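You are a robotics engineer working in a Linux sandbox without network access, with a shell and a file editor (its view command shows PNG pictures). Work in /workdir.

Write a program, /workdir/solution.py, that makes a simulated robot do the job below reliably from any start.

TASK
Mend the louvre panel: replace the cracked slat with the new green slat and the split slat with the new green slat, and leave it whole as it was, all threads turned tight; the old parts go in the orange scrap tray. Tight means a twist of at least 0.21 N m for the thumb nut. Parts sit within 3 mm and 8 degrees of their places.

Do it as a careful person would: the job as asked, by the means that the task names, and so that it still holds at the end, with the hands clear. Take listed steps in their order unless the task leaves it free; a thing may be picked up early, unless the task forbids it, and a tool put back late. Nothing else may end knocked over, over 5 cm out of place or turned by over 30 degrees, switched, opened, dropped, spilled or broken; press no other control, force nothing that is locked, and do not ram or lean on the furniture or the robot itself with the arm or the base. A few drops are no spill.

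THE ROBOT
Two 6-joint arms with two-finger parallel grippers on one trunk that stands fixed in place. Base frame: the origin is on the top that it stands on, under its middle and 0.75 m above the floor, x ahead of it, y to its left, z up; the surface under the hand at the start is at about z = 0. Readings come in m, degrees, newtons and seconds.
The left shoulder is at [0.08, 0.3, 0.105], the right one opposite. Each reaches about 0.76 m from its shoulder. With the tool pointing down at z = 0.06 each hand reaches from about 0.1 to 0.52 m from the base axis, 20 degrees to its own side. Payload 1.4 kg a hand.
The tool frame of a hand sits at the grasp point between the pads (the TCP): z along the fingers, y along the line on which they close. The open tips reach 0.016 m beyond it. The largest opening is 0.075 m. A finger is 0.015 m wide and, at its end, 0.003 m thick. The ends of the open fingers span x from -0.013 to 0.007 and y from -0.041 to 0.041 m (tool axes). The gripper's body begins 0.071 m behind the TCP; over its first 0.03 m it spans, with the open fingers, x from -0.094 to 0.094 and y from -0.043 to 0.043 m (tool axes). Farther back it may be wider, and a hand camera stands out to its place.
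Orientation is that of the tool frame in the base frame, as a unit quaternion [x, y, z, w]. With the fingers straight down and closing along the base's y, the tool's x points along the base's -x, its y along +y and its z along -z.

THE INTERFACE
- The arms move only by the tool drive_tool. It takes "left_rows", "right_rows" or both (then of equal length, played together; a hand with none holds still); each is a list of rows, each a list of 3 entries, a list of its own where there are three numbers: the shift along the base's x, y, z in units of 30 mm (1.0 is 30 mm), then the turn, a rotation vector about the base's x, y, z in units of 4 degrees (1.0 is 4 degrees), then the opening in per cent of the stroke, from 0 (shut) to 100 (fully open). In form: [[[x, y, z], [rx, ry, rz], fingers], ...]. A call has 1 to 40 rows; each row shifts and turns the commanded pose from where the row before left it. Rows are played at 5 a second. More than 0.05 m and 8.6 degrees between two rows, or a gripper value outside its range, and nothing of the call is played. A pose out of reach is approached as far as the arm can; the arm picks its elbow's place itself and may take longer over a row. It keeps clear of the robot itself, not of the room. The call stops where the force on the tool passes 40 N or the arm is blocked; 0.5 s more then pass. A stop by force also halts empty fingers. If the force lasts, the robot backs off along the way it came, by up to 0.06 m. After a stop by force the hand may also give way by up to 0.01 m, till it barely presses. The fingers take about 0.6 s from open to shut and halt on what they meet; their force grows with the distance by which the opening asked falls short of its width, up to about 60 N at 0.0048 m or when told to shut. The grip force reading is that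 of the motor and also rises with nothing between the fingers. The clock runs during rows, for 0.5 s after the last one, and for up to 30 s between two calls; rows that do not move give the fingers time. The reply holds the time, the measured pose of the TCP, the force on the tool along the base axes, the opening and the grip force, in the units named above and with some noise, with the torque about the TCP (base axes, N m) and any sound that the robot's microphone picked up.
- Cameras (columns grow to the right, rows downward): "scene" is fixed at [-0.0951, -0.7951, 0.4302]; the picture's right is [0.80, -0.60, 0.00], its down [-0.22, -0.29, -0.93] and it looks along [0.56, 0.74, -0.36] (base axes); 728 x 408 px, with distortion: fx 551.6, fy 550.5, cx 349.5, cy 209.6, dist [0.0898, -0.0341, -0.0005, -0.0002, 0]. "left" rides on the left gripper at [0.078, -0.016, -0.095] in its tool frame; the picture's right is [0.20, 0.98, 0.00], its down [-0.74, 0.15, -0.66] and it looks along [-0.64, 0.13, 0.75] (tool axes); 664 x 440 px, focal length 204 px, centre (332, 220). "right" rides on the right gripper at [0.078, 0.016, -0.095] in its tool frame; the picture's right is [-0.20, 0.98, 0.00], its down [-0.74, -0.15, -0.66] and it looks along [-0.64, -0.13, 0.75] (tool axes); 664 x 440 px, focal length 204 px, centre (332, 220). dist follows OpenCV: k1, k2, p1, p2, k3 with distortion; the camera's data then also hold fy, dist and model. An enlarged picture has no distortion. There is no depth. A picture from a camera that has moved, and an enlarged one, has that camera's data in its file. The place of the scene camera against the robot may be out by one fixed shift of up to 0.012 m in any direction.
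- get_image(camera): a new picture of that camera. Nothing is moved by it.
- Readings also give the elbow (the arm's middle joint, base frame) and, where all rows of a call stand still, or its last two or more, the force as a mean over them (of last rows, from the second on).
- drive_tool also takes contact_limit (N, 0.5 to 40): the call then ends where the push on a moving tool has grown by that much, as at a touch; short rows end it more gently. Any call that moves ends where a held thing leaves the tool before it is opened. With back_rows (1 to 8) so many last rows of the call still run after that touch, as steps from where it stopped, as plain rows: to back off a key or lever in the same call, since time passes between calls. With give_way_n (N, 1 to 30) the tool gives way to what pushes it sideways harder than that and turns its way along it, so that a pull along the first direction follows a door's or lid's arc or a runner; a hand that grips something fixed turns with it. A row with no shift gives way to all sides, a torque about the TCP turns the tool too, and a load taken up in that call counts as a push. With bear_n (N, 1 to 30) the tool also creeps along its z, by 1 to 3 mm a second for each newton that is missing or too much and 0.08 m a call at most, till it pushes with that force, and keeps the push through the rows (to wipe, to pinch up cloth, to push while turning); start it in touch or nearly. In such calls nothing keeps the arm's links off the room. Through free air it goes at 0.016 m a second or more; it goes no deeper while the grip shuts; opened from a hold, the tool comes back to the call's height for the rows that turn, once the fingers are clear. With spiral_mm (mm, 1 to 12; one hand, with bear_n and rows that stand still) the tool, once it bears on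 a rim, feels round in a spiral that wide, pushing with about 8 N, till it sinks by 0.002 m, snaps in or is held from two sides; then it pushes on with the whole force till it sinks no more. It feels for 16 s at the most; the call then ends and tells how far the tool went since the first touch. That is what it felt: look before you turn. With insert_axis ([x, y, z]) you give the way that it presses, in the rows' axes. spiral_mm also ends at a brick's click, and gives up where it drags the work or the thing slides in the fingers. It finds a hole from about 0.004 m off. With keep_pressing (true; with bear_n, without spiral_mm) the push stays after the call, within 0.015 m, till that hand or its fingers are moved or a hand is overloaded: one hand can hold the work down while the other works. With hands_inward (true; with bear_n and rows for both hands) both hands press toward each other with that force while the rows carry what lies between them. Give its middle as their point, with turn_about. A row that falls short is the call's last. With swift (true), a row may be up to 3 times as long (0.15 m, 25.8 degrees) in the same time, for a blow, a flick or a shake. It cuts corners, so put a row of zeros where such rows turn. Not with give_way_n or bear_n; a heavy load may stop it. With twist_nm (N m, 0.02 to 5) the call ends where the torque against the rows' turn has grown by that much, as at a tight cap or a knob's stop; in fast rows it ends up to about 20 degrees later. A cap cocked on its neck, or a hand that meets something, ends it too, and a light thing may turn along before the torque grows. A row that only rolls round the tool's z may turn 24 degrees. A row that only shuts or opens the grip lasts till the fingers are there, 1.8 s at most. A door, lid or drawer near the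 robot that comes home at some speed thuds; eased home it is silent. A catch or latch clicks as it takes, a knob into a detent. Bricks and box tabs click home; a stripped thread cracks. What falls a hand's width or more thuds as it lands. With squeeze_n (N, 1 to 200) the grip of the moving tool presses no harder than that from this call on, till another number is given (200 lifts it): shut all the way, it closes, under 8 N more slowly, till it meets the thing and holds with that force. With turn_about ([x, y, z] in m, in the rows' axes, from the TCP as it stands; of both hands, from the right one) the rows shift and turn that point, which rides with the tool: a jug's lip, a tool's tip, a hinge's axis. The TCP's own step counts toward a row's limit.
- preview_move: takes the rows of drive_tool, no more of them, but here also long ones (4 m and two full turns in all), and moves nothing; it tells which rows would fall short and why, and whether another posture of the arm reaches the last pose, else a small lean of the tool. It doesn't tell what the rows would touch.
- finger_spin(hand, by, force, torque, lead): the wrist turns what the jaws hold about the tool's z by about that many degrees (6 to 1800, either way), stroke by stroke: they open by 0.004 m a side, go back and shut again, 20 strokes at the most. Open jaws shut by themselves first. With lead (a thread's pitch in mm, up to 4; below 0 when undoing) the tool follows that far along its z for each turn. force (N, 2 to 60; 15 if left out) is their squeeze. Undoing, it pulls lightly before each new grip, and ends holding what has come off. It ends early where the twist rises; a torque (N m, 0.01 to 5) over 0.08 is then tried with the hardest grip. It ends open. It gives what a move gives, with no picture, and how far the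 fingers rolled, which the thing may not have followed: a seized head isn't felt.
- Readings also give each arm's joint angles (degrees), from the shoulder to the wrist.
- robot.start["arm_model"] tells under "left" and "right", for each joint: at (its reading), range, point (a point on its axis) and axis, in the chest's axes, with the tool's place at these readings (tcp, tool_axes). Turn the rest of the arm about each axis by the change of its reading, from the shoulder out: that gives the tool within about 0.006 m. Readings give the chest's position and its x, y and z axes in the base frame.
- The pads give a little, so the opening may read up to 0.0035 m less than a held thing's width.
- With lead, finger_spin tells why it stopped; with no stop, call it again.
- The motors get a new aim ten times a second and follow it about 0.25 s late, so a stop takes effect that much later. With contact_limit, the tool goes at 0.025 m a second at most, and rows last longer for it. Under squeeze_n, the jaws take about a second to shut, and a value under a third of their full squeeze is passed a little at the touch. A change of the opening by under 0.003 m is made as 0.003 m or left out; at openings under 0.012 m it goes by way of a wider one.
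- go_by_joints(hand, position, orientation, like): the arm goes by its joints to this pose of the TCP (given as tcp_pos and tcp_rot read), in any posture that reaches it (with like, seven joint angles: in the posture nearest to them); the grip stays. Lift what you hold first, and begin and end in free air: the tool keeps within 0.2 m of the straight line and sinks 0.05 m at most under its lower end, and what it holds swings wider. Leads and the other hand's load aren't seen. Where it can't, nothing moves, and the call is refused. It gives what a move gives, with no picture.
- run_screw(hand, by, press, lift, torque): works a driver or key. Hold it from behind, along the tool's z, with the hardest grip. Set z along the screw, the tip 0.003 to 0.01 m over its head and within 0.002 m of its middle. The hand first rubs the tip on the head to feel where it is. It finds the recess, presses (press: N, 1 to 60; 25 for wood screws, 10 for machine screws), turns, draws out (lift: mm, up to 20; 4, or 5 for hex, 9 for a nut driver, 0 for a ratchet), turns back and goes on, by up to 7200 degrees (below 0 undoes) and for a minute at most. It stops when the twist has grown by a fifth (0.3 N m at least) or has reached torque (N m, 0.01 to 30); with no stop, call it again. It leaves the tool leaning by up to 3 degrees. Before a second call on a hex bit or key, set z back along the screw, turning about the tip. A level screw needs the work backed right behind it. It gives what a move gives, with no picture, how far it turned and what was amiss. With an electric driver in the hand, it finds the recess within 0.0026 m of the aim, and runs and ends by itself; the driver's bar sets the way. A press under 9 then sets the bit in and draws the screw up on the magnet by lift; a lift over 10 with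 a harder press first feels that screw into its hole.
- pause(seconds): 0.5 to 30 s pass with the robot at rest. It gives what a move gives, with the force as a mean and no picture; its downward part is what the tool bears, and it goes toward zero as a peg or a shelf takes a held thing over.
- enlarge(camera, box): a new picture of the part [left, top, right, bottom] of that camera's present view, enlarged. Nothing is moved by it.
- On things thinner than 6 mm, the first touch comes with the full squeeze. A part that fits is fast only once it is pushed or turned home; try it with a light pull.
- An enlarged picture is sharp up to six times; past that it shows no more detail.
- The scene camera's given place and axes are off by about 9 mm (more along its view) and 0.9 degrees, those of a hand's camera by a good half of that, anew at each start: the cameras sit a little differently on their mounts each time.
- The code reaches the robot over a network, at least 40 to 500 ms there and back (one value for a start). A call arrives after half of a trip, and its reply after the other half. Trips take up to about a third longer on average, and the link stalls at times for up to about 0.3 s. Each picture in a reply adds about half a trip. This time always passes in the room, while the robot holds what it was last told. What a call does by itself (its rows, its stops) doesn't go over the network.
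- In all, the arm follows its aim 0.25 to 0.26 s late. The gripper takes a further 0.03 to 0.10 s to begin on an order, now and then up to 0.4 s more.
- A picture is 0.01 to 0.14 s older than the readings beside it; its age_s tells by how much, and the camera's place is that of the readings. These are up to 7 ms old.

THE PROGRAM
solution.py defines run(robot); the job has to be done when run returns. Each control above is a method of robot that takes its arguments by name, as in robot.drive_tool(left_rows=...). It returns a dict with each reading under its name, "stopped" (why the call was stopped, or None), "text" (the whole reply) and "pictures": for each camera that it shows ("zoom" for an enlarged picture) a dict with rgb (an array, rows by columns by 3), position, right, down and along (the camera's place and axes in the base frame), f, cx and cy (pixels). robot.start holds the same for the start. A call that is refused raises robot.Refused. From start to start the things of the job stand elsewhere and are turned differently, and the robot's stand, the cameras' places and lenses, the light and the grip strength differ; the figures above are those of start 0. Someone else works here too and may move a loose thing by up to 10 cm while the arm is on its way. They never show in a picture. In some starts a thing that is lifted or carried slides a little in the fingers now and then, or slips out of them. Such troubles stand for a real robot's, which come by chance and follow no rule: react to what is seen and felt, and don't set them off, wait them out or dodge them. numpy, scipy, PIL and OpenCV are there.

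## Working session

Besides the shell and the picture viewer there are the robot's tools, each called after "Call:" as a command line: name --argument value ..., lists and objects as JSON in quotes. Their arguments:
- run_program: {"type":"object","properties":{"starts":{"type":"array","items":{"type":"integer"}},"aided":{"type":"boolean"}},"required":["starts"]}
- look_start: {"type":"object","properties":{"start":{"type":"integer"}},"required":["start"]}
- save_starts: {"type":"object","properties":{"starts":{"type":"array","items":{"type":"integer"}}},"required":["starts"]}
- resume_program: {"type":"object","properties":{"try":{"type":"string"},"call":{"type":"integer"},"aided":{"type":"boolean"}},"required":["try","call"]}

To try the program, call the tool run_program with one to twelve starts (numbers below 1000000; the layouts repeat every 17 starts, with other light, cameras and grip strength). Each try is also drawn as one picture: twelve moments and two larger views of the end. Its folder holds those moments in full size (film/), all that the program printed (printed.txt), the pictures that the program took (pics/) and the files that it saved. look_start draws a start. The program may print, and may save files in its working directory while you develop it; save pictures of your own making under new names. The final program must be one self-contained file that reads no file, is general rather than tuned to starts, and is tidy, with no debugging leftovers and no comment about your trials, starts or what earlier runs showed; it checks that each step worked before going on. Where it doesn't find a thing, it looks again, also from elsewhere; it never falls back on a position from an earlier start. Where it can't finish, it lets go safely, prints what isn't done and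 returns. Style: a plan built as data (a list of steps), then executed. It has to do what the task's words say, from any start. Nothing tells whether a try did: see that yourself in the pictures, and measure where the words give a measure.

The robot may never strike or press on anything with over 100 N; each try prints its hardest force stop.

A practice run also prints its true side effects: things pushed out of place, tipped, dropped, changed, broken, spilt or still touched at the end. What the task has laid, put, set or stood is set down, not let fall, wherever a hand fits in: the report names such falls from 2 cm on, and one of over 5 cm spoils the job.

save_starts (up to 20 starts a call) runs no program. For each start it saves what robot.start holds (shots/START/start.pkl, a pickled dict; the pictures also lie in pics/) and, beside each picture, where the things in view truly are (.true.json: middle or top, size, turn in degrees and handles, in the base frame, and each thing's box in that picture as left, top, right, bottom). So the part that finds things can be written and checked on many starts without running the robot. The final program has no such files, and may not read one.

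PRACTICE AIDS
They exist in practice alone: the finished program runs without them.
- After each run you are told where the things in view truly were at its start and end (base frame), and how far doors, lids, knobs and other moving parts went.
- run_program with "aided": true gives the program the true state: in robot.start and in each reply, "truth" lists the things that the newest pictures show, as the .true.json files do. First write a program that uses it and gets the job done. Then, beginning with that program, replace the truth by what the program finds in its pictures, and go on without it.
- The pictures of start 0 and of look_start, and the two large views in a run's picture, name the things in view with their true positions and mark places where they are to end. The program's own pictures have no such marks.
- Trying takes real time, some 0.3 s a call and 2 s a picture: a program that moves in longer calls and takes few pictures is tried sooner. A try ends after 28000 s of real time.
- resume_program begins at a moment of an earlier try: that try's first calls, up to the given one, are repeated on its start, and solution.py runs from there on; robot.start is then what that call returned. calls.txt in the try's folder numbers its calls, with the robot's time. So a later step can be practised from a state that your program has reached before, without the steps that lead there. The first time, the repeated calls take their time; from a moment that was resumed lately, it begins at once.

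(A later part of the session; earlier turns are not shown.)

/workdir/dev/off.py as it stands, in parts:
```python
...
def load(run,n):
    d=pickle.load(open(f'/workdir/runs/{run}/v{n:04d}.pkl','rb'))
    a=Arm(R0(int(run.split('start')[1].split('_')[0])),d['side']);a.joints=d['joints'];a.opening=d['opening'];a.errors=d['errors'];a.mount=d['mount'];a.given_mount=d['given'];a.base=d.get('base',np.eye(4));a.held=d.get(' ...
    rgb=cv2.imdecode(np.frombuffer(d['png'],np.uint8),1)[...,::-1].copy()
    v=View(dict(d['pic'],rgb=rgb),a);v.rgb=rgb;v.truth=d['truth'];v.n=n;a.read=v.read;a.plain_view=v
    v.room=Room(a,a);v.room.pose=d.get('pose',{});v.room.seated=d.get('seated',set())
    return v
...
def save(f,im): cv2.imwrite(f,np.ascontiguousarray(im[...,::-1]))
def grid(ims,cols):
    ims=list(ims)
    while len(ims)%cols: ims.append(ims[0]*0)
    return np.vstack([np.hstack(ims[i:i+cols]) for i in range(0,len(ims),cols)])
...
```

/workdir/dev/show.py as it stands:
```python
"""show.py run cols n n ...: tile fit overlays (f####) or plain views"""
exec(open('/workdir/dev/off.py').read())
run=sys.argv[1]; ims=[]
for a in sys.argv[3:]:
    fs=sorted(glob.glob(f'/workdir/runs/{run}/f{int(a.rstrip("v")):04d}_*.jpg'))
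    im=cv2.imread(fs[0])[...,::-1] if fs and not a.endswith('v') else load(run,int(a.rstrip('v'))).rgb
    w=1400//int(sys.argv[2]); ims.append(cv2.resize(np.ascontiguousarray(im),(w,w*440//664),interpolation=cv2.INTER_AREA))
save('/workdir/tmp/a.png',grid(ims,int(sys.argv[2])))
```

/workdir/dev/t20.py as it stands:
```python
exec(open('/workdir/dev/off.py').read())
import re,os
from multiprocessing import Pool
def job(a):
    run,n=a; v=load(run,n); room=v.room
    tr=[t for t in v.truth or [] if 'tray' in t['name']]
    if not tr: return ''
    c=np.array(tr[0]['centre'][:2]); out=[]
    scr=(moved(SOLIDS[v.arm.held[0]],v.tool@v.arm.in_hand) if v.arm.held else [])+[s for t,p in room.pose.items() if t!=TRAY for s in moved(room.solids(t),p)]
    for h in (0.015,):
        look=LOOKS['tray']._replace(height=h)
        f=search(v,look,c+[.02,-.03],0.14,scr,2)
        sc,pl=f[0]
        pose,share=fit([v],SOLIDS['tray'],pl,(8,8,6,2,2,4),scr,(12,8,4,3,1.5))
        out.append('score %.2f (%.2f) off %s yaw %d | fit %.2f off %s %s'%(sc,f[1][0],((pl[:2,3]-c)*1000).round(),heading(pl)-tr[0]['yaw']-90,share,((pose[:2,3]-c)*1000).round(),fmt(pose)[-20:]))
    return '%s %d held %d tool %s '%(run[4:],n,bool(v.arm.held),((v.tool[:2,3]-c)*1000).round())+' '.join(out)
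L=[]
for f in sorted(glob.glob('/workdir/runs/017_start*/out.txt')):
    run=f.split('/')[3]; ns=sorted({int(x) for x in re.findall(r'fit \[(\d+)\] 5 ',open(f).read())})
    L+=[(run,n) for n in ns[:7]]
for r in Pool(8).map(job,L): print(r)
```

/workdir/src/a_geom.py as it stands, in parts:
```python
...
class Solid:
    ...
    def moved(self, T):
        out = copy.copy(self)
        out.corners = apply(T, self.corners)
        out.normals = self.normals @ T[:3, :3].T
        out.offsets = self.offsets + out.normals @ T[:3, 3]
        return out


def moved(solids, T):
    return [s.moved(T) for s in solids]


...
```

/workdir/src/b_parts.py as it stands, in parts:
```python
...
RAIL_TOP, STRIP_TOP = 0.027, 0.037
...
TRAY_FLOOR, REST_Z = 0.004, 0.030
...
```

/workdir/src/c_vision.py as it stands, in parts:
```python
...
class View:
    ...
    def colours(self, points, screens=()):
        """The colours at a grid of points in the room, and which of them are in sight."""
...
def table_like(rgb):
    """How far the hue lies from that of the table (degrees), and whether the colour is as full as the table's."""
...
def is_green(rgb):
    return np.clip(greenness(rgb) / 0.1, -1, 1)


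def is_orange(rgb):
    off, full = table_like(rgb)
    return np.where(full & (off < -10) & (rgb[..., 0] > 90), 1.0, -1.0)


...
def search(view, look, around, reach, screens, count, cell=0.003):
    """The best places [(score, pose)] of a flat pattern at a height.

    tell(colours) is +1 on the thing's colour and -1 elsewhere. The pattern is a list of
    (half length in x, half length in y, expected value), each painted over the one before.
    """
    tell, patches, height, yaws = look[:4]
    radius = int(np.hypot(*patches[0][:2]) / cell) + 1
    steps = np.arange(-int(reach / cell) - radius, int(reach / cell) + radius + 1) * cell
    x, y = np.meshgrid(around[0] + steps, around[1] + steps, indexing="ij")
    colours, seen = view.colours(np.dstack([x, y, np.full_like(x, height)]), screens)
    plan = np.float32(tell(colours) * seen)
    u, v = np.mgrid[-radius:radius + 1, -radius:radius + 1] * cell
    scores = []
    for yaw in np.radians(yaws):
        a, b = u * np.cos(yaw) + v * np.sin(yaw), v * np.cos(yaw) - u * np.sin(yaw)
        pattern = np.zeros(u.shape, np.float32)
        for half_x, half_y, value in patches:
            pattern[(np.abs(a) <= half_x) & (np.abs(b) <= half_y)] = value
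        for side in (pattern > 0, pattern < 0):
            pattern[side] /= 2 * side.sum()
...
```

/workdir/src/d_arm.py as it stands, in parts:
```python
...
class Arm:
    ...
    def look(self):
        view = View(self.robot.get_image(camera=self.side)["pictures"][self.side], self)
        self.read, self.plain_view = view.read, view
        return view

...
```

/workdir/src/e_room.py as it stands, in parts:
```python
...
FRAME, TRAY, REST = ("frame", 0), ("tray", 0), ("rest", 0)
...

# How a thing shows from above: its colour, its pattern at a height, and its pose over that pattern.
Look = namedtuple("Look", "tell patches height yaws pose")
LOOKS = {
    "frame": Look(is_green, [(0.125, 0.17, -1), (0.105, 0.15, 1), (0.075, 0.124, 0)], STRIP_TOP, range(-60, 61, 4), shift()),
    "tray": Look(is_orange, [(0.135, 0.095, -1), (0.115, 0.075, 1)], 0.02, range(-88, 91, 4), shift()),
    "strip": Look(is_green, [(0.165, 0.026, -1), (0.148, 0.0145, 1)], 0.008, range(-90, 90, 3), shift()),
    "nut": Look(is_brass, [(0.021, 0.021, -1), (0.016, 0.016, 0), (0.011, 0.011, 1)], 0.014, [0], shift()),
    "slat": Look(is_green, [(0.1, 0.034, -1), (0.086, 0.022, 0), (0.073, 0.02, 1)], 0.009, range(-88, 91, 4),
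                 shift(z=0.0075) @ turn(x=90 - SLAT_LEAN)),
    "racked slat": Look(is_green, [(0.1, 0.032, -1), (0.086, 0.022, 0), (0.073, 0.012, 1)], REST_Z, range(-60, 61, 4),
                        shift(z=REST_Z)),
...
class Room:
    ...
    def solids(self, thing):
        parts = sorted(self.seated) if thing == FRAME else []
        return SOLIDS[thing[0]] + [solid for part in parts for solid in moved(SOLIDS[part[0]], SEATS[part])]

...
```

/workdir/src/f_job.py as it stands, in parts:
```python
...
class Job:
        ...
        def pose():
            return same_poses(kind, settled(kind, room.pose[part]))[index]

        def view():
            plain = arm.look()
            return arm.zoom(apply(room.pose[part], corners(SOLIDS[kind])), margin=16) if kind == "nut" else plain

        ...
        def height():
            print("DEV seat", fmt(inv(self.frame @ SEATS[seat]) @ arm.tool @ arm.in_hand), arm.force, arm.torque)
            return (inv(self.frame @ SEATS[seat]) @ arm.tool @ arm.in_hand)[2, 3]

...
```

```bash
cd /workdir && sed -i "s/if 'tray' in t\['name'\]\]/if 'tray' in t['name'] and 'centre' in t]/; s/Pool(8)/Pool(2)/" dev/t20.py && python3 dev/t20.py
```

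```text
start34 50 held 0 tool [-111.  -24.] score 0.72 (0.65) off [11.  3.] yaw 2 | fit 0.71 off [8. 2.] 1 | 1.25 2.90 -1.89]
start34 388 held 1 tool [ -52. -179.] score 0.59 (0.52) off [-4. 15.] yaw 2 | fit 0.84 off [-2.  5.] | -1.04 -0.29 -2.32]
start34 534 held 1 tool [ -51. -182.] score 0.41 (0.37) off [-46.  39.] yaw 90 | fit 0.02 off [-42.  41.] 4 | 0.14 0.31 87.83]
start34 536 held 1 tool [-119.    1.] score 0.34 (0.34) off [-67.  -9.] yaw -54 | fit 0.00 off [-64.  -8.] | -0.36 0.15 -54.28]
start34 538 held 1 tool [ -53. -180.] score 0.41 (0.34) off [-46.  36.] yaw 90 | fit 0.00 off [-47.  39.]  | -0.22 0.19 87.43]
start35 50 held 0 tool [-113.  -27.] score 0.73 (0.61) off [ 8. 15.] yaw -2 | fit 0.65 off [ 3. 11.] 3 | -0.27 1.15 1.63]
start35 392 held 1 tool [ -46. -171.] score 0.61 (0.50) off [ 2. 27.] yaw -2 | fit 0.06 off [ 6. 21.] | -0.73 -0.02 -1.35]
start35 552 held 1 tool [ -43. -170.] score 0.36 (0.33) off [-40.  42.] yaw -90 | fit 0.00 off [-36.  43.]  -0.64 -0.83 -88.23]
start36 50 held 0 tool [-118.  -23.] score 0.70 (0.63) off [17.  9.] yaw 0 | fit 0.80 off [16.  7.] 2 | 0.55 2.57 -0.26]
start36 356 held 1 tool [ -47. -178.] score 0.60 (0.52) off [ 2. 21.] yaw 0 | fit 0.01 off [ 1. 22.] | -0.83 -0.42 -0.22]
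start36 555 held 1 tool [ -44. -178.] score 0.41 (0.34) off [-40.  36.] yaw 88 | fit 0.02 off [-39.  43.]  | -0.73 0.75 90.00]
start37 93 held 0 tool [-103.  -30.] score 0.72 (0.61) off [-1.  9.] yaw 0 | fit 0.70 off [2. 7.] 4 | 0.83 1.02 -0.28]
start37 392 held 1 tool [ -46. -176.] score 0.59 (0.49) off [-10.  24.] yaw 0 | fit 0.05 off [-5. 26.]  | -0.31 0.20 -0.41]
start37 394 held 1 tool [-120.    9.] score 0.30 (0.29) off [-79.  21.] yaw -72 | fit 0.01 off [-73.  23.]  -0.30 -0.06 -70.39]
start37 396 held 1 tool [-102.  -63.] score 0.32 (0.30) off [-67.   0.] yaw 72 | fit 0.02 off [-66.  -1.]  | -0.06 0.19 73.12]
start37 398 held 1 tool [-151.   76.] score 0.53 (0.43) off [-16.  -6.] yaw 4 | fit 0.13 off [-13.   2.] .9 | 0.65 1.41 3.08]
start37 400 held 1 tool [ -58. -169.] score 0.63 (0.51) off [-7. 24.] yaw 0 | fit 0.01 off [-5. 25.] | -0.43 -0.21 -0.51]
start37 523 held 1 tool [ -57. -173.] score 0.38 (0.34) off [-49.  39.] yaw 88 | fit 0.00 off [-45.  43.]  | 0.21 -0.45 89.60]
start38 50 held 0 tool [-112.  -29.] score 0.71 (0.62) off [8. 9.] yaw -1 | fit 0.63 off [8. 8.] .6 | 1.09 1.72 0.73]
start39 50 held 0 tool [-117.  -23.] score 0.70 (0.61) off [20.  6.] yaw -2 | fit 0.74 off [23.  6.] .6 | 0.81 2.61 2.36]
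start39 401 held 1 tool [ -42. -177.] score 0.58 (0.49) off [ 8. 15.] yaw -2 | fit 0.02 off [11. 15.]  | -0.75 0.80 -1.84]
start39 573 held 1 tool [ -41. -183.] score 0.50 (0.41) off [17. 36.] yaw -10 | fit 0.02 off [12. 36.]  | -0.41 0.16 -2.92]
start40 54 held 0 tool [-95. -17.] score 0.74 (0.62) off [32.  9.] yaw 1 | fit 0.86 off [28.  7.] 7 | 0.35 0.38 -0.96]
start40 407 held 1 tool [ -21. -174.] score 0.62 (0.51) off [26. 18.] yaw 1 | fit 0.76 off [28.  5.]  | 0.84 -1.32 -2.32]
start40 550 held 1 tool [ -22. -180.] score 0.38 (0.33) off [-16.  36.] yaw 89 | fit 0.00 off [-12.  37.]  | -0.01 0.14 89.06]
start41 50 held 0 tool [-117.  -29.] score 0.70 (0.59) off [11. 12.] yaw 0 | fit 0.71 off [ 8. 12.] 4 | 0.06 0.81 -0.21]
start41 380 held 1 tool [ -42. -165.] score 0.62 (0.52) off [20. 24.] yaw 0 | fit 0.02 off [12. 29.] 8 | 0.35 0.16 -0.06]
start41 382 held 1 tool [-137.   19.] score 0.58 (0.48) off [-1. 12.] yaw 0 | fit 0.58 off [ 6. 12.] 1 | 0.45 1.36 -0.57]
start41 384 held 1 tool [ -47. -167.] score 0.60 (0.53) off [23. 21.] yaw 0 | fit 0.74 off [14. 12.]  | 1.30 -0.21 -0.24]
start42 50 held 0 tool [-105.  -31.] score 0.73 (0.61) off [17.  3.] yaw 0 | fit 0.69 off [24.  3.] .2 | 1.37 2.28 0.19]
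start42 362 held 1 tool [ -40. -180.] score 0.61 (0.52) off [11. 18.] yaw 0 | fit 0.01 off [11. 20.]  | -0.17 0.27 -0.53]
start42 650 held 1 tool [ -36. -182.] score 0.41 (0.37) off [-31.  36.] yaw -88 | fit 0.03 off [-27.  37.]  -0.46 -0.01 -90.54]
start43 56 held 0 tool [-107.  -23.] score 0.71 (0.61) off [ 2. 18.] yaw -4 | fit 0.53 off [ 2. 18.] .1 | 0.32 2.14 3.68]
start43 374 held 1 tool [ -48. -165.] score 0.58 (0.48) off [-10.  30.] yaw 0 | fit 0.01 off [-9. 31.] 1 | 0.15 -0.24 4.13]
start44 50 held 0 tool [-55. -31.] score 0.74 (0.59) off [17.  9.] yaw 0 | fit 0.78 off [12. 10.] .5 | 1.00 1.31 0.07]
start44 353 held 1 tool [ -38. -171.] score 0.65 (0.52) off [ 8. 21.] yaw 0 | fit 0.49 off [8. 9.]  | 1.57 -1.83 -0.66]
start44 534 held 1 tool [ -41. -177.] score 0.40 (0.38) off [-34.  45.] yaw 88 | fit 0.01 off [-30.  45.] 0 | 0.01 0.60 88.00]
start44 536 held 1 tool [-69.   7.] score 0.38 (0.35) off [2. 6.] yaw 0 | fit 0.14 off [3. 7.]  | -0.41 -1.23 0.60]
start44 542 held 1 tool [-89.  47.] score 0.46 (0.42) off [-1. -3.] yaw 4 | fit 0.14 off [ -1. -13.] .0 | 0.31 2.26 6.48]
start44 544 held 1 tool [ -50. -173.] score 0.36 (0.36) off [-34.  45.] yaw 88 | fit 0.01 off [-27.  44.]  | -0.35 0.44 87.59]
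start44 546 held 1 tool [-70.  10.] score 0.39 (0.36) off [-1.  6.] yaw 0 | fit 0.06 off [3. 7.]  | -0.44 -0.77 0.31]
start46 50 held 0 tool [-104.  -31.] score 0.71 (0.65) off [35.  6.] yaw 0 | fit 0.80 off [34.  3.] 6 | 0.75 2.77 -0.36]
start46 382 held 1 tool [ -27. -180.] score 0.64 (0.49) off [20. 15.] yaw 0 | fit 0.22 off [22.  3.] 0 | 0.62 0.04 -0.12]
start46 384 held 1 tool [-118.    5.] score 0.34 (0.33) off [-49.  15.] yaw -72 | fit 0.01 off [-47.  16.] | -0.16 0.05 -71.51]
start46 386 held 1 tool [ -31. -180.] score 0.62 (0.50) off [20. 15.] yaw 0 | fit 0.42 off [22.  7.] | -1.01 -1.12 -2.24]
start46 545 held 1 tool [ -30. -182.] score 0.40 (0.39) off [20. 15.] yaw 0 | fit 0.70 off [22.  3.]  | 0.38 -0.65 -1.21]
```

```bash
cd /workdir && cat > dev/t21.py <<'E'
exec(open('/workdir/dev/off.py').read())
ims=[]
for run,n in [('017_start34',534),('017_start37',392),('017_start43',56)]:
    v=load(run,n); m=is_orange(v.image)>0
    off,full=table_like(v.image)
    a=v.rgb.copy(); b=a//3; b[m]=(255,255,255); b[(~m)&full&(off<-10)]=(0,120,255)
    ims+=[a,b]
save('/workdir/tmp/a.png',grid(ims,2))
E
python3 dev/t21.py
```

```text
(no output)
```

View /workdir/tmp/a.png

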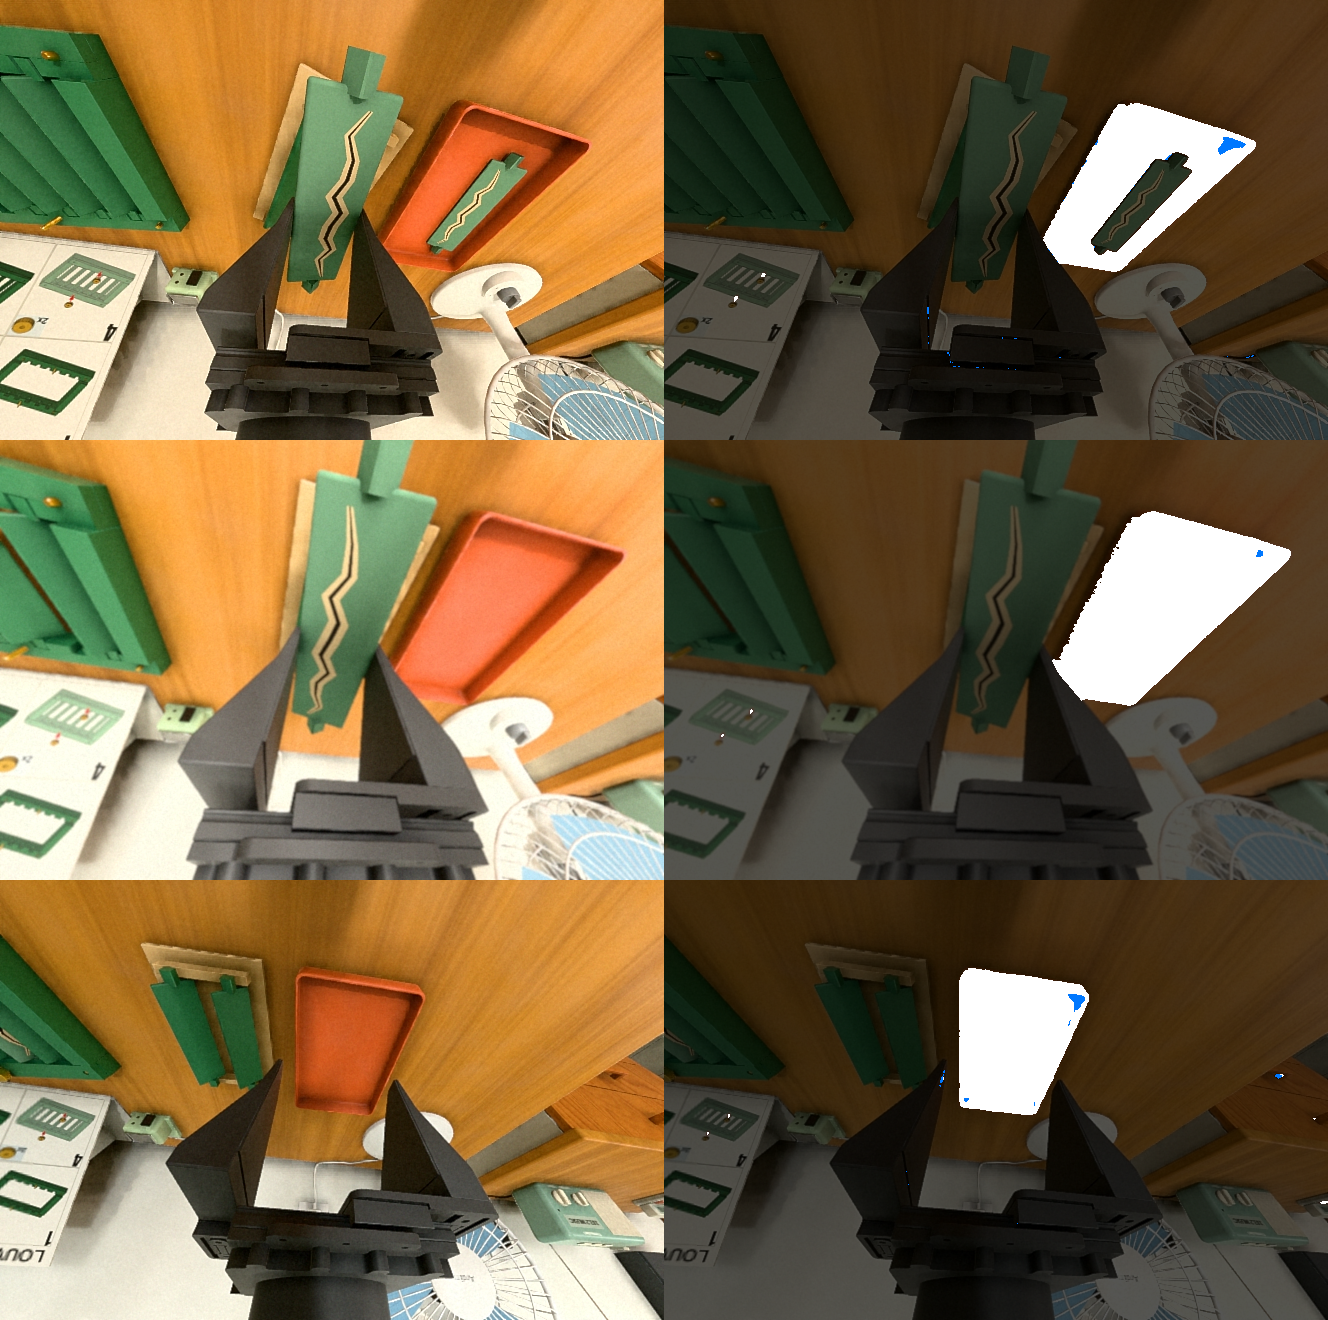

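```bash
cd /workdir && cp -r src tmp/src_017 && python3 - <<'E'
import re
def sub(f,a,b):
    s=open(f).read(); assert s.count(a)==1,(f,a,s.count(a)); open(f,'w').write(s.replace(a,b))
sub('src/c_vision.py','''    return np.where(full & (off < -10) & (rgb[..., 0] > 90), 1.0, -1.0)
''','''    return np.where(full & (off < -10) & (rgb[..., 0] > 60), 1.0, np.minimum(is_green(rgb), 0))
''')
sub('src/c_vision.py','''    """The best places [(score, pose)] of a flat pattern at a height.
''','''    """The best places [(score, pose)] of a flat pattern that shows at each of some heights.
''')
sub('src/c_vision.py','tell, patches, height, yaws = look[:4]','tell, patches, heights, yaws = look[:4]')
sub('src/c_vision.py','''    colours, seen = view.colours(np.dstack([x, y, np.full_like(x, height)]), screens)
    plan = np.float32(tell(colours) * seen)
''','''    layers = [view.colours(np.dstack([x, y, np.full_like(x, height)]), screens) for height in heights]
    plan = np.float32(np.min([tell(colours) * seen for colours, seen in layers], 0))
''')
sub('src/e_room.py','"tell patches height yaws pose"','"tell patches heights yaws pose"')
sub('src/e_room.py','its pattern at a height,','its pattern at some heights,')
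sub('src/e_room.py','(0.075, 0.124, 0)], STRIP_TOP,','(0.075, 0.124, 0)], [STRIP_TOP],')
sub('src/e_room.py','(0.115, 0.075, 1)], 0.02, range(-88, 91, 4)','(0.115, 0.075, 1)], [0.002, 0.03], range(-88, 91, 2)')
sub('src/e_room.py','0.0145, 1)], 0.008,','0.0145, 1)], [0.008],')
sub('src/e_room.py','0.011, 1)], 0.014, [0]','0.011, 1)], [0.014], [0]')
sub('src/e_room.py','0.02, 1)], 0.009,','0.02, 1)], [0.009],')
sub('src/e_room.py','0.012, 1)], REST_Z,','0.012, 1)], [REST_Z],')
s=open('dev/t20.py').read()
s=s.replace("look=LOOKS['tray']._replace(height=h)","look=LOOKS['tray']").replace("+[s for t,p in room.pose.items() if t!=TRAY for s in moved(room.solids(t),p)]","")
open('dev/t20.py','w').write(s)
E
python3 dev/t20.py | cut -c1-130
```

```text
start34 50 held 0 tool [-111.  -24.] score 0.94 (0.66) off [-4.  0.] yaw 0 | fit 0.88 off [-2.  0.]  | -0.50 0.29 -2.48]
start34 388 held 1 tool [ -52. -179.] score 0.86 (0.65) off [-7.  3.] yaw 0 | fit 0.84 off [-2.  4.] | -1.20 -0.16 -2.37]
start34 534 held 1 tool [ -51. -182.] score 0.60 (0.44) off [-7.  3.] yaw -2 | fit 0.42 off [-6.  4.]  | -1.31 0.03 -2.11]
start34 536 held 1 tool [-119.    1.] score 0.35 (0.33) off [-37.   3.] yaw -2 | fit 0.00 off [-36.   3.]  | -0.04 0.04 -3.98]
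start34 538 held 1 tool [ -53. -180.] score 0.59 (0.43) off [-7.  0.] yaw -2 | fit 0.37 off [-5.  3.] | -1.19 -0.11 -2.65]
start35 50 held 0 tool [-113.  -27.] score 0.91 (0.62) off [ 2. 12.] yaw 0 | fit 0.79 off [ 3. 12.] .5 | 0.69 1.00 2.50]
start35 392 held 1 tool [ -46. -171.] score 0.82 (0.64) off [ 2. 12.] yaw 0 | fit 0.58 off [ 6. 13.] 3 | 1.11 -0.86 1.66]
start35 552 held 1 tool [ -43. -170.] score 0.56 (0.43) off [ 2. 12.] yaw 0 | fit 0.72 off [ 5. 11.]  | -1.04 -0.01 2.01]
start36 50 held 0 tool [-118.  -23.] score 0.96 (0.65) off [2. 6.] yaw 0 | fit 0.79 off [4. 7.] 4 | 0.23 0.29 -0.19]
start36 356 held 1 tool [ -47. -178.] score 0.82 (0.65) off [2. 3.] yaw -2 | fit 0.88 off [4. 4.] | -0.92 -0.24 -0.28]
start36 555 held 1 tool [ -44. -178.] score 0.59 (0.45) off [2. 0.] yaw 0 | fit 0.60 off [4. 4.] | -1.11 -0.06 -0.19]
start37 93 held 0 tool [-103.  -30.] score 0.96 (0.65) off [-7.  9.] yaw 0 | fit 0.60 off [-7.  7.] | -0.27 -1.03 -0.94]
start37 392 held 1 tool [ -46. -176.] score 0.80 (0.61) off [-10.   9.] yaw -2 | fit 0.57 off [-5.  7.] | -1.24 -0.39 -0.64]
start37 394 held 1 tool [-120.    9.] score 0.30 (0.28) off [-79.  18.] yaw -68 | fit 0.00 off [-76.  20.]  | 0.02 0.07 -67.01]
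start37 396 held 1 tool [-102.  -63.] score 0.32 (0.29) off [-46. -33.] yaw 90 | fit 0.00 off [-39. -38.] | -0.32 -0.55 88.61]
start37 398 held 1 tool [-151.   76.] score 0.50 (0.42) off [-13.   6.] yaw -2 | fit 0.50 off [-11.   8.]  | -0.28 1.31 -1.36]
start37 400 held 1 tool [ -58. -169.] score 0.73 (0.62) off [-7.  9.] yaw -2 | fit 0.12 off [-5.  4.] | -0.07 -0.37 -0.73]
start37 523 held 1 tool [ -57. -173.] score 0.52 (0.43) off [-10.   6.] yaw -2 | fit 0.72 off [-5.  8.] | -1.19 -0.43 -0.50]
start38 50 held 0 tool [-112.  -29.] score 0.94 (0.65) off [-7.  6.] yaw -1 | fit 0.75 off [-4.  7.] 6 | -0.08 0.34 0.44]
start39 50 held 0 tool [-117.  -23.] score 0.90 (0.62) off [5. 0.] yaw 0 | fit 0.78 off [10.  1.] 6 | -0.19 0.31 0.98]
start39 401 held 1 tool [ -42. -177.] score 0.76 (0.63) off [8. 0.] yaw 0 | fit 0.41 off [8. 1.]  | -0.70 -0.74 0.76]
start39 573 held 1 tool [ -41. -183.] score 0.56 (0.42) off [8. 0.] yaw 0 | fit 0.77 off [8. 1.]  | -0.61 -0.78 0.82]
start40 54 held 0 tool [-95. -17.] score 0.93 (0.65) off [26.  6.] yaw 1 | fit 0.86 off [28.  7.] 6 | 0.31 0.41 -0.98]
start40 407 held 1 tool [ -21. -174.] score 0.81 (0.65) off [26.  3.] yaw -1 | fit 0.69 off [28.  3.]  | 0.42 -0.36 -1.09]
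start40 550 held 1 tool [ -22. -180.] score 0.55 (0.44) off [23.  3.] yaw -1 | fit 0.74 off [25.  2.] | -1.23 -0.45 -1.00]
start41 50 held 0 tool [-117.  -29.] score 0.90 (0.60) off [ 5. 12.] yaw -2 | fit 0.71 off [ 8. 12.] 0 | 0.06 0.89 -0.29]
start41 380 held 1 tool [ -42. -165.] score 0.91 (0.65) off [ 5. 12.] yaw -2 | fit 0.65 off [10. 12.] | -0.53 -0.53 -0.74]
start41 382 held 1 tool [-137.   19.] score 0.62 (0.51) off [ 2. 12.] yaw -2 | fit 0.58 off [ 5. 13.] 4 | 0.57 1.47 -0.62]
start41 384 held 1 tool [ -47. -167.] score 0.90 (0.65) off [8. 9.] yaw -2 | fit 0.02 off [5. 4.]  | 0.66 -0.57 -0.91]
start42 50 held 0 tool [-105.  -31.] score 0.92 (0.62) off [11.  3.] yaw 0 | fit 0.85 off [12.  2.] 7 | 0.18 0.83 -0.50]
start42 362 held 1 tool [ -40. -180.] score 0.84 (0.65) off [11.  3.] yaw -2 | fit 0.77 off [14.  2.]  | 0.37 -0.41 -1.27]
start42 650 held 1 tool [ -36. -182.] score 0.62 (0.46) off [11.  3.] yaw -2 | fit 0.58 off [13.  2.] | -0.83 -0.16 -0.82]
start43 56 held 0 tool [-107.  -23.] score 0.95 (0.65) off [-10.  15.] yaw 0 | fit 0.80 off [-10.  16.] .8 | 1.10 1.66 4.44]
start43 374 held 1 tool [ -48. -165.] score 0.83 (0.65) off [-7. 15.] yaw 0 | fit 0.18 off [-5. 14.]  | -0.68 -0.03 3.97]
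start44 50 held 0 tool [-55. -31.] score 0.92 (0.64) off [2. 6.] yaw 0 | fit 0.77 off [5. 7.]  | 0.32 -0.64 -0.00]
start44 353 held 1 tool [ -38. -171.] score 0.83 (0.66) off [8. 3.] yaw 0 | fit 0.37 off [7. 5.] | -0.61 -0.70 -1.05]
start44 534 held 1 tool [ -41. -177.] score 0.61 (0.47) off [8. 6.] yaw 0 | fit 0.16 off [6. 5.] | -0.18 -0.51 -0.80]
start44 536 held 1 tool [-69.   7.] score 0.42 (0.35) off [2. 9.] yaw 0 | fit 0.08 off [4. 9.] | -0.38 -0.58 -0.64]
start44 542 held 1 tool [-89.  47.] score 0.45 (0.42) off [-4.  6.] yaw 2 | fit 0.58 off [2. 7.] 4 | 0.25 1.81 -0.29]
start44 544 held 1 tool [ -50. -173.] score 0.57 (0.46) off [8. 6.] yaw -2 | fit 0.09 off [6. 3.]  | 0.31 -0.71 -1.57]
start44 546 held 1 tool [-70.  10.] score 0.43 (0.36) off [2. 9.] yaw 0 | fit 0.08 off [ 3. 11.]  | -0.08 -0.91 0.40]
start46 50 held 0 tool [-104.  -31.] score 0.95 (0.64) off [20.  0.] yaw 0 | fit 0.79 off [21. -0.]  | -0.06 0.41 -0.60]
start46 382 held 1 tool [ -27. -180.] score 0.83 (0.63) off [17.  0.] yaw -2 | fit 0.39 off [19. -0.] | -1.09 -0.56 -0.83]
start46 384 held 1 tool [-118.    5.] score 0.32 (0.31) off [-46.  12.] yaw -68 | fit 0.00 off [-44.  13.]  -0.21 -0.05 -66.84]
start46 386 held 1 tool [ -31. -180.] score 0.80 (0.65) off [20. -3.] yaw -2 | fit 0.88 off [23. -1.] | -1.03 -0.11 -0.60]
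start46 545 held 1 tool [ -30. -182.] score 0.60 (0.45) off [17.  0.] yaw -2 | fit 0.61 off [22.  1.] | -0.91 -0.02 -0.49]
```

```bash
cd /workdir && awk '/=== step 0/,/=== step 3/' runs/017_start37/out.txt | cut -c1-150 | grep -v "\] 0.0[0-9]$" | head -90
```

```text
=== step 0 calibrate the right arm: call 0, clock 0, real 0
DROPS False
   fit [3] 60 [355.3 -151.1 3.9 | 3.58 -0.04 -1.00] moved [6.3 -5.1 3.9 | 3.58 -0.04 -1.00] 0.10
   fit [3] 60 [327.4 -168.9 13.1 | -1.30 1.02 -1.78] moved [2.4 -1.9 13.1 | -1.30 1.02 -1.78] 0.65
   fit [3] 60 [374.0 -119.3 -2.4 | -2.14 -0.66 1.48] moved [4.0 5.7 -2.4 | -2.14 -0.66 1.48] 0.15
   fit [3] 60 [359.9 -174.0 8.0 | -1.25 3.67 0.03] moved [1.9 -4.0 8.0 | -1.25 3.67 0.03] 0.15
   fit [3] 60 [350.6 -114.8 -14.3 | 2.19 -3.92 -2.12] moved [10.6 4.2 -14.3 | 2.19 -3.92 -2.12] 0.21
   fit [3] 60 [338.6 -190.0 14.6 | -4.79 -0.90 -1.77] moved [4.6 -2.0 14.6 | -4.79 -0.90 -1.77] 0.65
   fit [3] 60 [316.2 -147.8 13.3 | 2.20 2.96 -1.79] moved [0.2 -4.8 13.3 | 2.20 2.96 -1.79] 0.65
   fit [3] 60 [382.1 -160.0 13.0 | 1.04 -0.08 0.34] moved [0.1 -8.0 13.0 | 1.04 -0.08 0.34] 0.12
   fit [3] 60 [380.1 -82.1 -17.7 | 1.16 -7.42 -4.60] moved [15.5 8.1 -17.7 | 1.42 -7.37 -0.60] 0.15
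   fit [12] 60 [343.1 -160.3 -0.3 | -0.13 0.12 -1.90] moved [-1.6 -0.9 -0.3 | -0.13 0.11 -0.18] 0.67
   fit [14] 60 [343.2 -158.6 -0.2 | 0.80 0.22 -2.89] moved [-1.5 1.7 -0.2 | 0.79 0.24 -0.03] 0.66
   fit [16] 60 [343.6 -161.4 -1.1 | 0.45 -0.12 -2.91] moved [0.1 0.6 -1.1 | 0.45 -0.11 -0.20] 0.74
   fit [18] 60 [341.2 -163.0 -0.6 | -0.31 -0.15 -2.88] moved [-0.5 0.2 -0.6 | -0.30 -0.16 -0.15] 0.70
   fit [20] 60 [339.6 -160.7 0.2 | 0.20 0.07 -2.67] moved [-1.5 2.3 0.2 | 0.20 0.08 -0.04] 0.66
   fit [22] 60 [340.5 -163.5 -1.3 | -0.34 0.26 -2.90] moved [-0.6 -0.5 -1.3 | -0.35 0.25 -0.31] 0.74
   fit [24] 60 [342.0 -163.7 0.3 | 0.03 0.01 -2.63] moved [-0.0 -1.0 0.3 | 0.03 0.01 -0.01] 0.53
DEV 8 0.752429823174556 [-0.15 -0.14  0.9   1.82 -0.62  0.57 -0.08  0.13 -0.12  0.1  -0.2  -0.04] [-7.1 -0.8 11.0 | 0.09 0.00 -0.11]
=== step 1 find the damaged slats: call 24, clock 44, real 60
   fit [26] 60 [341.7 -162.2 0.3 | 0.07 -0.03 -2.47] moved [-0.5 0.5 0.3 | 0.07 -0.03 0.13] 0.52
DEV [0.    0.302 0.    0.    0.28  0.   ]
=== step 2 calibrate the left arm: call 26, clock 47, real 63
   fit [37] 60 [347.6 -175.0 8.6 | -1.03 -1.26 -5.28] moved [8.7 2.8 8.6 | -0.98 -1.30 -1.28] 0.50
   fit [37] 60 [331.0 -151.8 -2.7 | 2.12 1.20 -5.29] moved [10.8 -3.1 -2.7 | 2.03 1.34 2.71] 0.47
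   fit [37] 60 [370.6 -199.0 1.8 | -4.31 -2.18 -5.34] moved [14.2 -2.8 1.8 | -4.23 -2.33 -1.35] 0.24
   fit [37] 60 [367.2 -161.2 6.4 | 1.46 -4.37 -4.99] moved [13.6 -1.0 6.4 | 1.61 -4.32 -0.99] 0.47
   fit [37] 60 [334.3 -188.7 -1.8 | -2.12 -2.43 -5.14] moved [10.8 -1.7 -1.8 | -2.03 -2.50 -1.14] 0.24
   fit [37] 60 [353.2 -139.1 -13.0 | 0.97 -1.41 -6.31] moved [17.0 -16.7 -13.0 | 1.07 -1.34 1.69] 0.16
   fit [37] 60 [311.6 -165.6 1.2 | -0.35 4.32 -5.42] moved [5.9 0.0 1.2 | -0.50 4.30 -1.42] 0.50
   fit [37] 60 [379.8 -183.2 11.3 | -0.92 -1.05 -4.69] moved [8.1 0.5 11.3 | -0.88 -1.08 -0.69] 0.18
   fit [39] 60 [339.5 -169.3 1.0 | -0.21 0.18 -5.40] moved [-1.0 -0.3 1.0 | -0.22 0.17 -0.13] 0.33
   fit [41] 60 [347.9 -167.3 0.8 | -0.19 -1.25 -4.34] moved [7.1 2.4 0.8 | -0.13 -1.26 0.92] 0.32
   fit [43] 60 [337.5 -171.6 0.7 | -0.38 0.23 -5.54] moved [-2.9 -2.8 0.7 | -0.39 0.22 -0.28] 0.31
   fit [45] 60 [343.1 -165.7 -2.8 | -0.07 -1.29 -4.46] moved [2.1 3.6 -2.8 | -0.01 -1.29 0.81] 0.44
   fit [47] 60 [349.7 -167.7 0.2 | 0.38 -0.06 -2.56] moved [-1.1 0.2 0.2 | 0.38 -0.05 -0.02] 0.36
DEV 3 0.5473636076143845 [-0.01  0.81 -0.3   0.87 -0.4   2.51 -0.24  0.14 -0.3  -0.21  0.06  0.2 ] [-6.8 -0.5 10.6 | -0.25 0.00 0.40]
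   fit [49] 60 [349.6 -172.9 8.1 | -0.86 -1.33 -5.16] moved [4.7 1.6 8.1 | -0.81 -1.35 -1.16] 0.43
   fit [49] 60 [332.5 -150.2 -0.9 | 2.24 1.22 -5.18] moved [3.2 -2.6 -0.9 | 2.15 1.38 2.82] 0.43
   fit [49] 60 [368.0 -193.4 10.4 | 0.25 -3.05 -4.26] moved [8.4 -0.6 10.4 | 0.36 -3.04 -0.26] 0.15
   fit [49] 60 [369.4 -158.7 5.4 | 1.64 -4.36 -4.47] moved [9.6 1.1 5.4 | 1.79 -4.30 -0.47] 0.43
   fit [49] 60 [332.9 -186.2 0.2 | -1.78 -3.57 -5.69] moved [3.6 -2.6 0.2 | -1.53 -3.69 2.30] 0.15
   fit [49] 60 [352.3 -135.8 -3.6 | 4.75 -1.84 -4.62] moved [5.8 -8.8 -3.6 | 4.87 -1.51 3.38] 0.44
   fit [49] 60 [312.8 -164.2 3.5 | -0.28 4.26 -5.73] moved [1.1 1.0 3.5 | -0.42 4.25 -1.73] 0.43
   fit [49] 60 [382.2 -179.3 4.9 | 0.08 0.16 -3.44] moved [4.6 -1.8 4.9 | 0.07 0.16 0.56] 0.14
   fit [49] 60 [350.9 -206.6 4.7 | -0.94 -4.00 -5.74] moved [6.3 -2.0 4.7 | -0.79 -4.03 -1.75] 0.21
   fit [51] 60 [339.9 -170.0 0.6 | -0.43 0.19 -5.34] moved [-2.8 -1.7 0.6 | -0.43 0.17 -0.19] 0.33
   fit [53] 60 [348.9 -168.4 0.3 | -0.33 -1.03 -4.43] moved [6.0 0.7 0.3 | -0.28 -1.04 0.72] 0.39
   fit [55] 60 [348.0 -166.7 1.0 | -0.29 -0.10 -2.86] moved [-1.3 -0.1 1.0 | -0.29 -0.10 -0.56] 0.30
   fit [57] 60 [349.9 -165.5 -3.5 | 0.20 0.06 -2.10] moved [0.5 1.1 -3.5 | 0.20 0.07 0.20] 0.49
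   fit [59] 60 [350.2 -166.8 0.3 | 0.42 -0.26 -2.70] moved [-1.5 -0.2 0.3 | 0.42 -0.25 -0.39] 0.34
DEV 3 0.47896153151863663 [ 0.    0.86 -0.44  0.97 -0.16  2.37 -0.34  0.32 -0.19 -0.39  0.33 -0.03] [-6.8 -0.5 10.6 | -0.25 0.00 0.40]
   fit [61] 60 [342.1 -178.7 -5.0 | -0.08 1.65 -2.03] moved [9.6 -3.9 -5.0 | -0.14 1.64 1.97] 0.11
   fit [61] 60 [327.5 -152.8 -3.6 | 2.17 1.37 -5.40] moved [13.5 -3.8 -3.6 | 2.06 1.52 2.60] 0.41
   fit [61] 60 [368.6 -200.2 6.9 | -3.54 -3.42 -5.14] moved [15.5 -7.0 6.9 | -3.42 -3.54 -1.14] 0.15
   fit [61] 60 [333.0 -189.9 0.8 | -1.65 -1.20 -4.73] moved [12.7 -5.9 0.8 | -1.61 -1.26 -0.73] 0.19
   fit [61] 60 [309.5 -166.7 1.2 | -0.39 4.45 -5.30] moved [6.9 -1.0 1.2 | -0.54 4.43 -1.30] 0.42
   fit [61] 60 [378.7 -185.4 8.4 | -0.39 -1.22 -3.83] moved [13.4 -4.3 8.4 | -0.35 -1.23 0.17] 0.17
   fit [63] 60 [340.8 -169.9 0.4 | -0.32 0.05 -5.36] moved [2.1 0.9 0.4 | -0.32 0.04 0.03] 0.35
   fit [65] 60 [347.8 -167.8 1.0 | -0.18 -1.76 -4.21] moved [8.9 3.6 1.0 | -0.09 -1.77 1.18] 0.14
   fit [67] 60 [338.7 -171.9 1.0 | -0.45 0.15 -5.54] moved [0.3 -1.3 1.0 | -0.46 0.13 -0.15] 0.32
   fit [69] 60 [344.8 -166.0 -3.4 | -0.09 -1.44 -4.38] moved [5.8 5.1 -3.4 | -0.02 -1.44 1.01] 0.55
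   fit [71] 60 [350.9 -167.3 0.1 | 0.25 -0.08 -2.21] moved [-0.2 -0.0 0.1 | 0.25 -0.08 0.09] 0.34
DEV 2 0.5979796153369406 [ 0.    0.87 -0.34  0.87 -0.36  2.47 -0.31  0.01 -0.36 -0.21  0.12  0.27] [-6.8 -0.5 10.6 | -0.25 0.00 0.40]
TROUBLE the left arm does not get a clear sight of the frame #71
   fit [81] 60 [333.5 -174.5 4.8 | -1.21 4.37 -5.70] moved [-2.4 2.6 4.8 | -1.36 4.33 -1.70] 0.11
   fit [81] 60 [334.8 -153.6 -8.2 | -0.69 -3.26 -6.06] moved [14.8 -4.4 -8.2 | -0.47 -3.30 1.93] 0.18
   fit [81] 60 [357.4 -197.7 3.2 | -3.58 -3.30 -5.08] moved [3.9 -2.3 3.2 | -3.46 -3.43 -1.08] 0.11
   fit [81] 60 [367.0 -161.6 6.5 | 1.45 -4.34 -4.95] moved [13.2 1.5 6.5 | 1.60 -4.29 -0.95] 0.46
   fit [81] 60 [334.5 -190.4 -1.1 | -3.04 -4.03 -5.20] moved [11.1 -3.4 -1.1 | -2.90 -4.13 -1.21] 0.21
   fit [81] 60 [350.6 -138.2 -5.2 | 4.47 -1.92 -5.15] moved [14.2 -16.2 -5.2 | 4.59 -1.60 2.84] 0.33
   fit [81] 60 [311.4 -165.8 0.8 | -0.30 4.38 -5.42] moved [5.7 -0.2 0.8 | -0.45 4.36 -1.42] 0.46
   fit [81] 60 [383.2 -184.4 10.8 | -1.08 -1.99 -4.29] moved [11.5 -0.4 10.8 | -1.01 -2.03 -0.29] 0.19
   fit [81] 60 [344.8 -216.7 -3.9 | -4.68 -4.69 -2.72] moved [6.8 -9.0 -3.9 | -4.51 -4.85 1.28] 0.10
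   fit [83] 60 [339.7 -169.8 0.5 | -0.30 0.14 -5.43] moved [-1.0 -0.2 0.5 | -0.31 0.12 -0.19] 0.40
   fit [85] 60 [349.3 -167.1 -0.0 | -0.10 -0.80 -3.79] moved [6.7 1.9 -0.0 | -0.07 -0.80 0.85] 0.41
   fit [87] 60 [348.7 -164.9 0.8 | -0.21 0.14 -2.57] moved [-0.4 0.2 0.8 | -0.21 0.14 -0.05] 0.33
   fit [89] 60 [348.1 -165.3 -3.5 | 0.19 0.17 -2.18] moved [-0.9 -0.3 -3.5 | 0.19 0.18 0.34] 0.52
   fit [91] 60 [350.9 -167.6 -0.0 | 0.37 -0.12 -2.90] moved [-1.7 -0.1 -0.0 | 0.38 -0.11 -0.47] 0.36
DEV 5 0.6873776999907464 [-0.02  1.11 -0.79  1.11 -0.26  2.4  -0.44  0.16 -0.31 -0.31  0.24  0.05] [-6.9 -0.5 10.9 | -0.23 0.00 0.39]
=== step 3 find the new slats and the tray: call 91, clock 159, real 179
```

```bash
cd /workdir && python3 dev/show.py 017_start37 2 83 85 87 91
```

```text
(no output)
```

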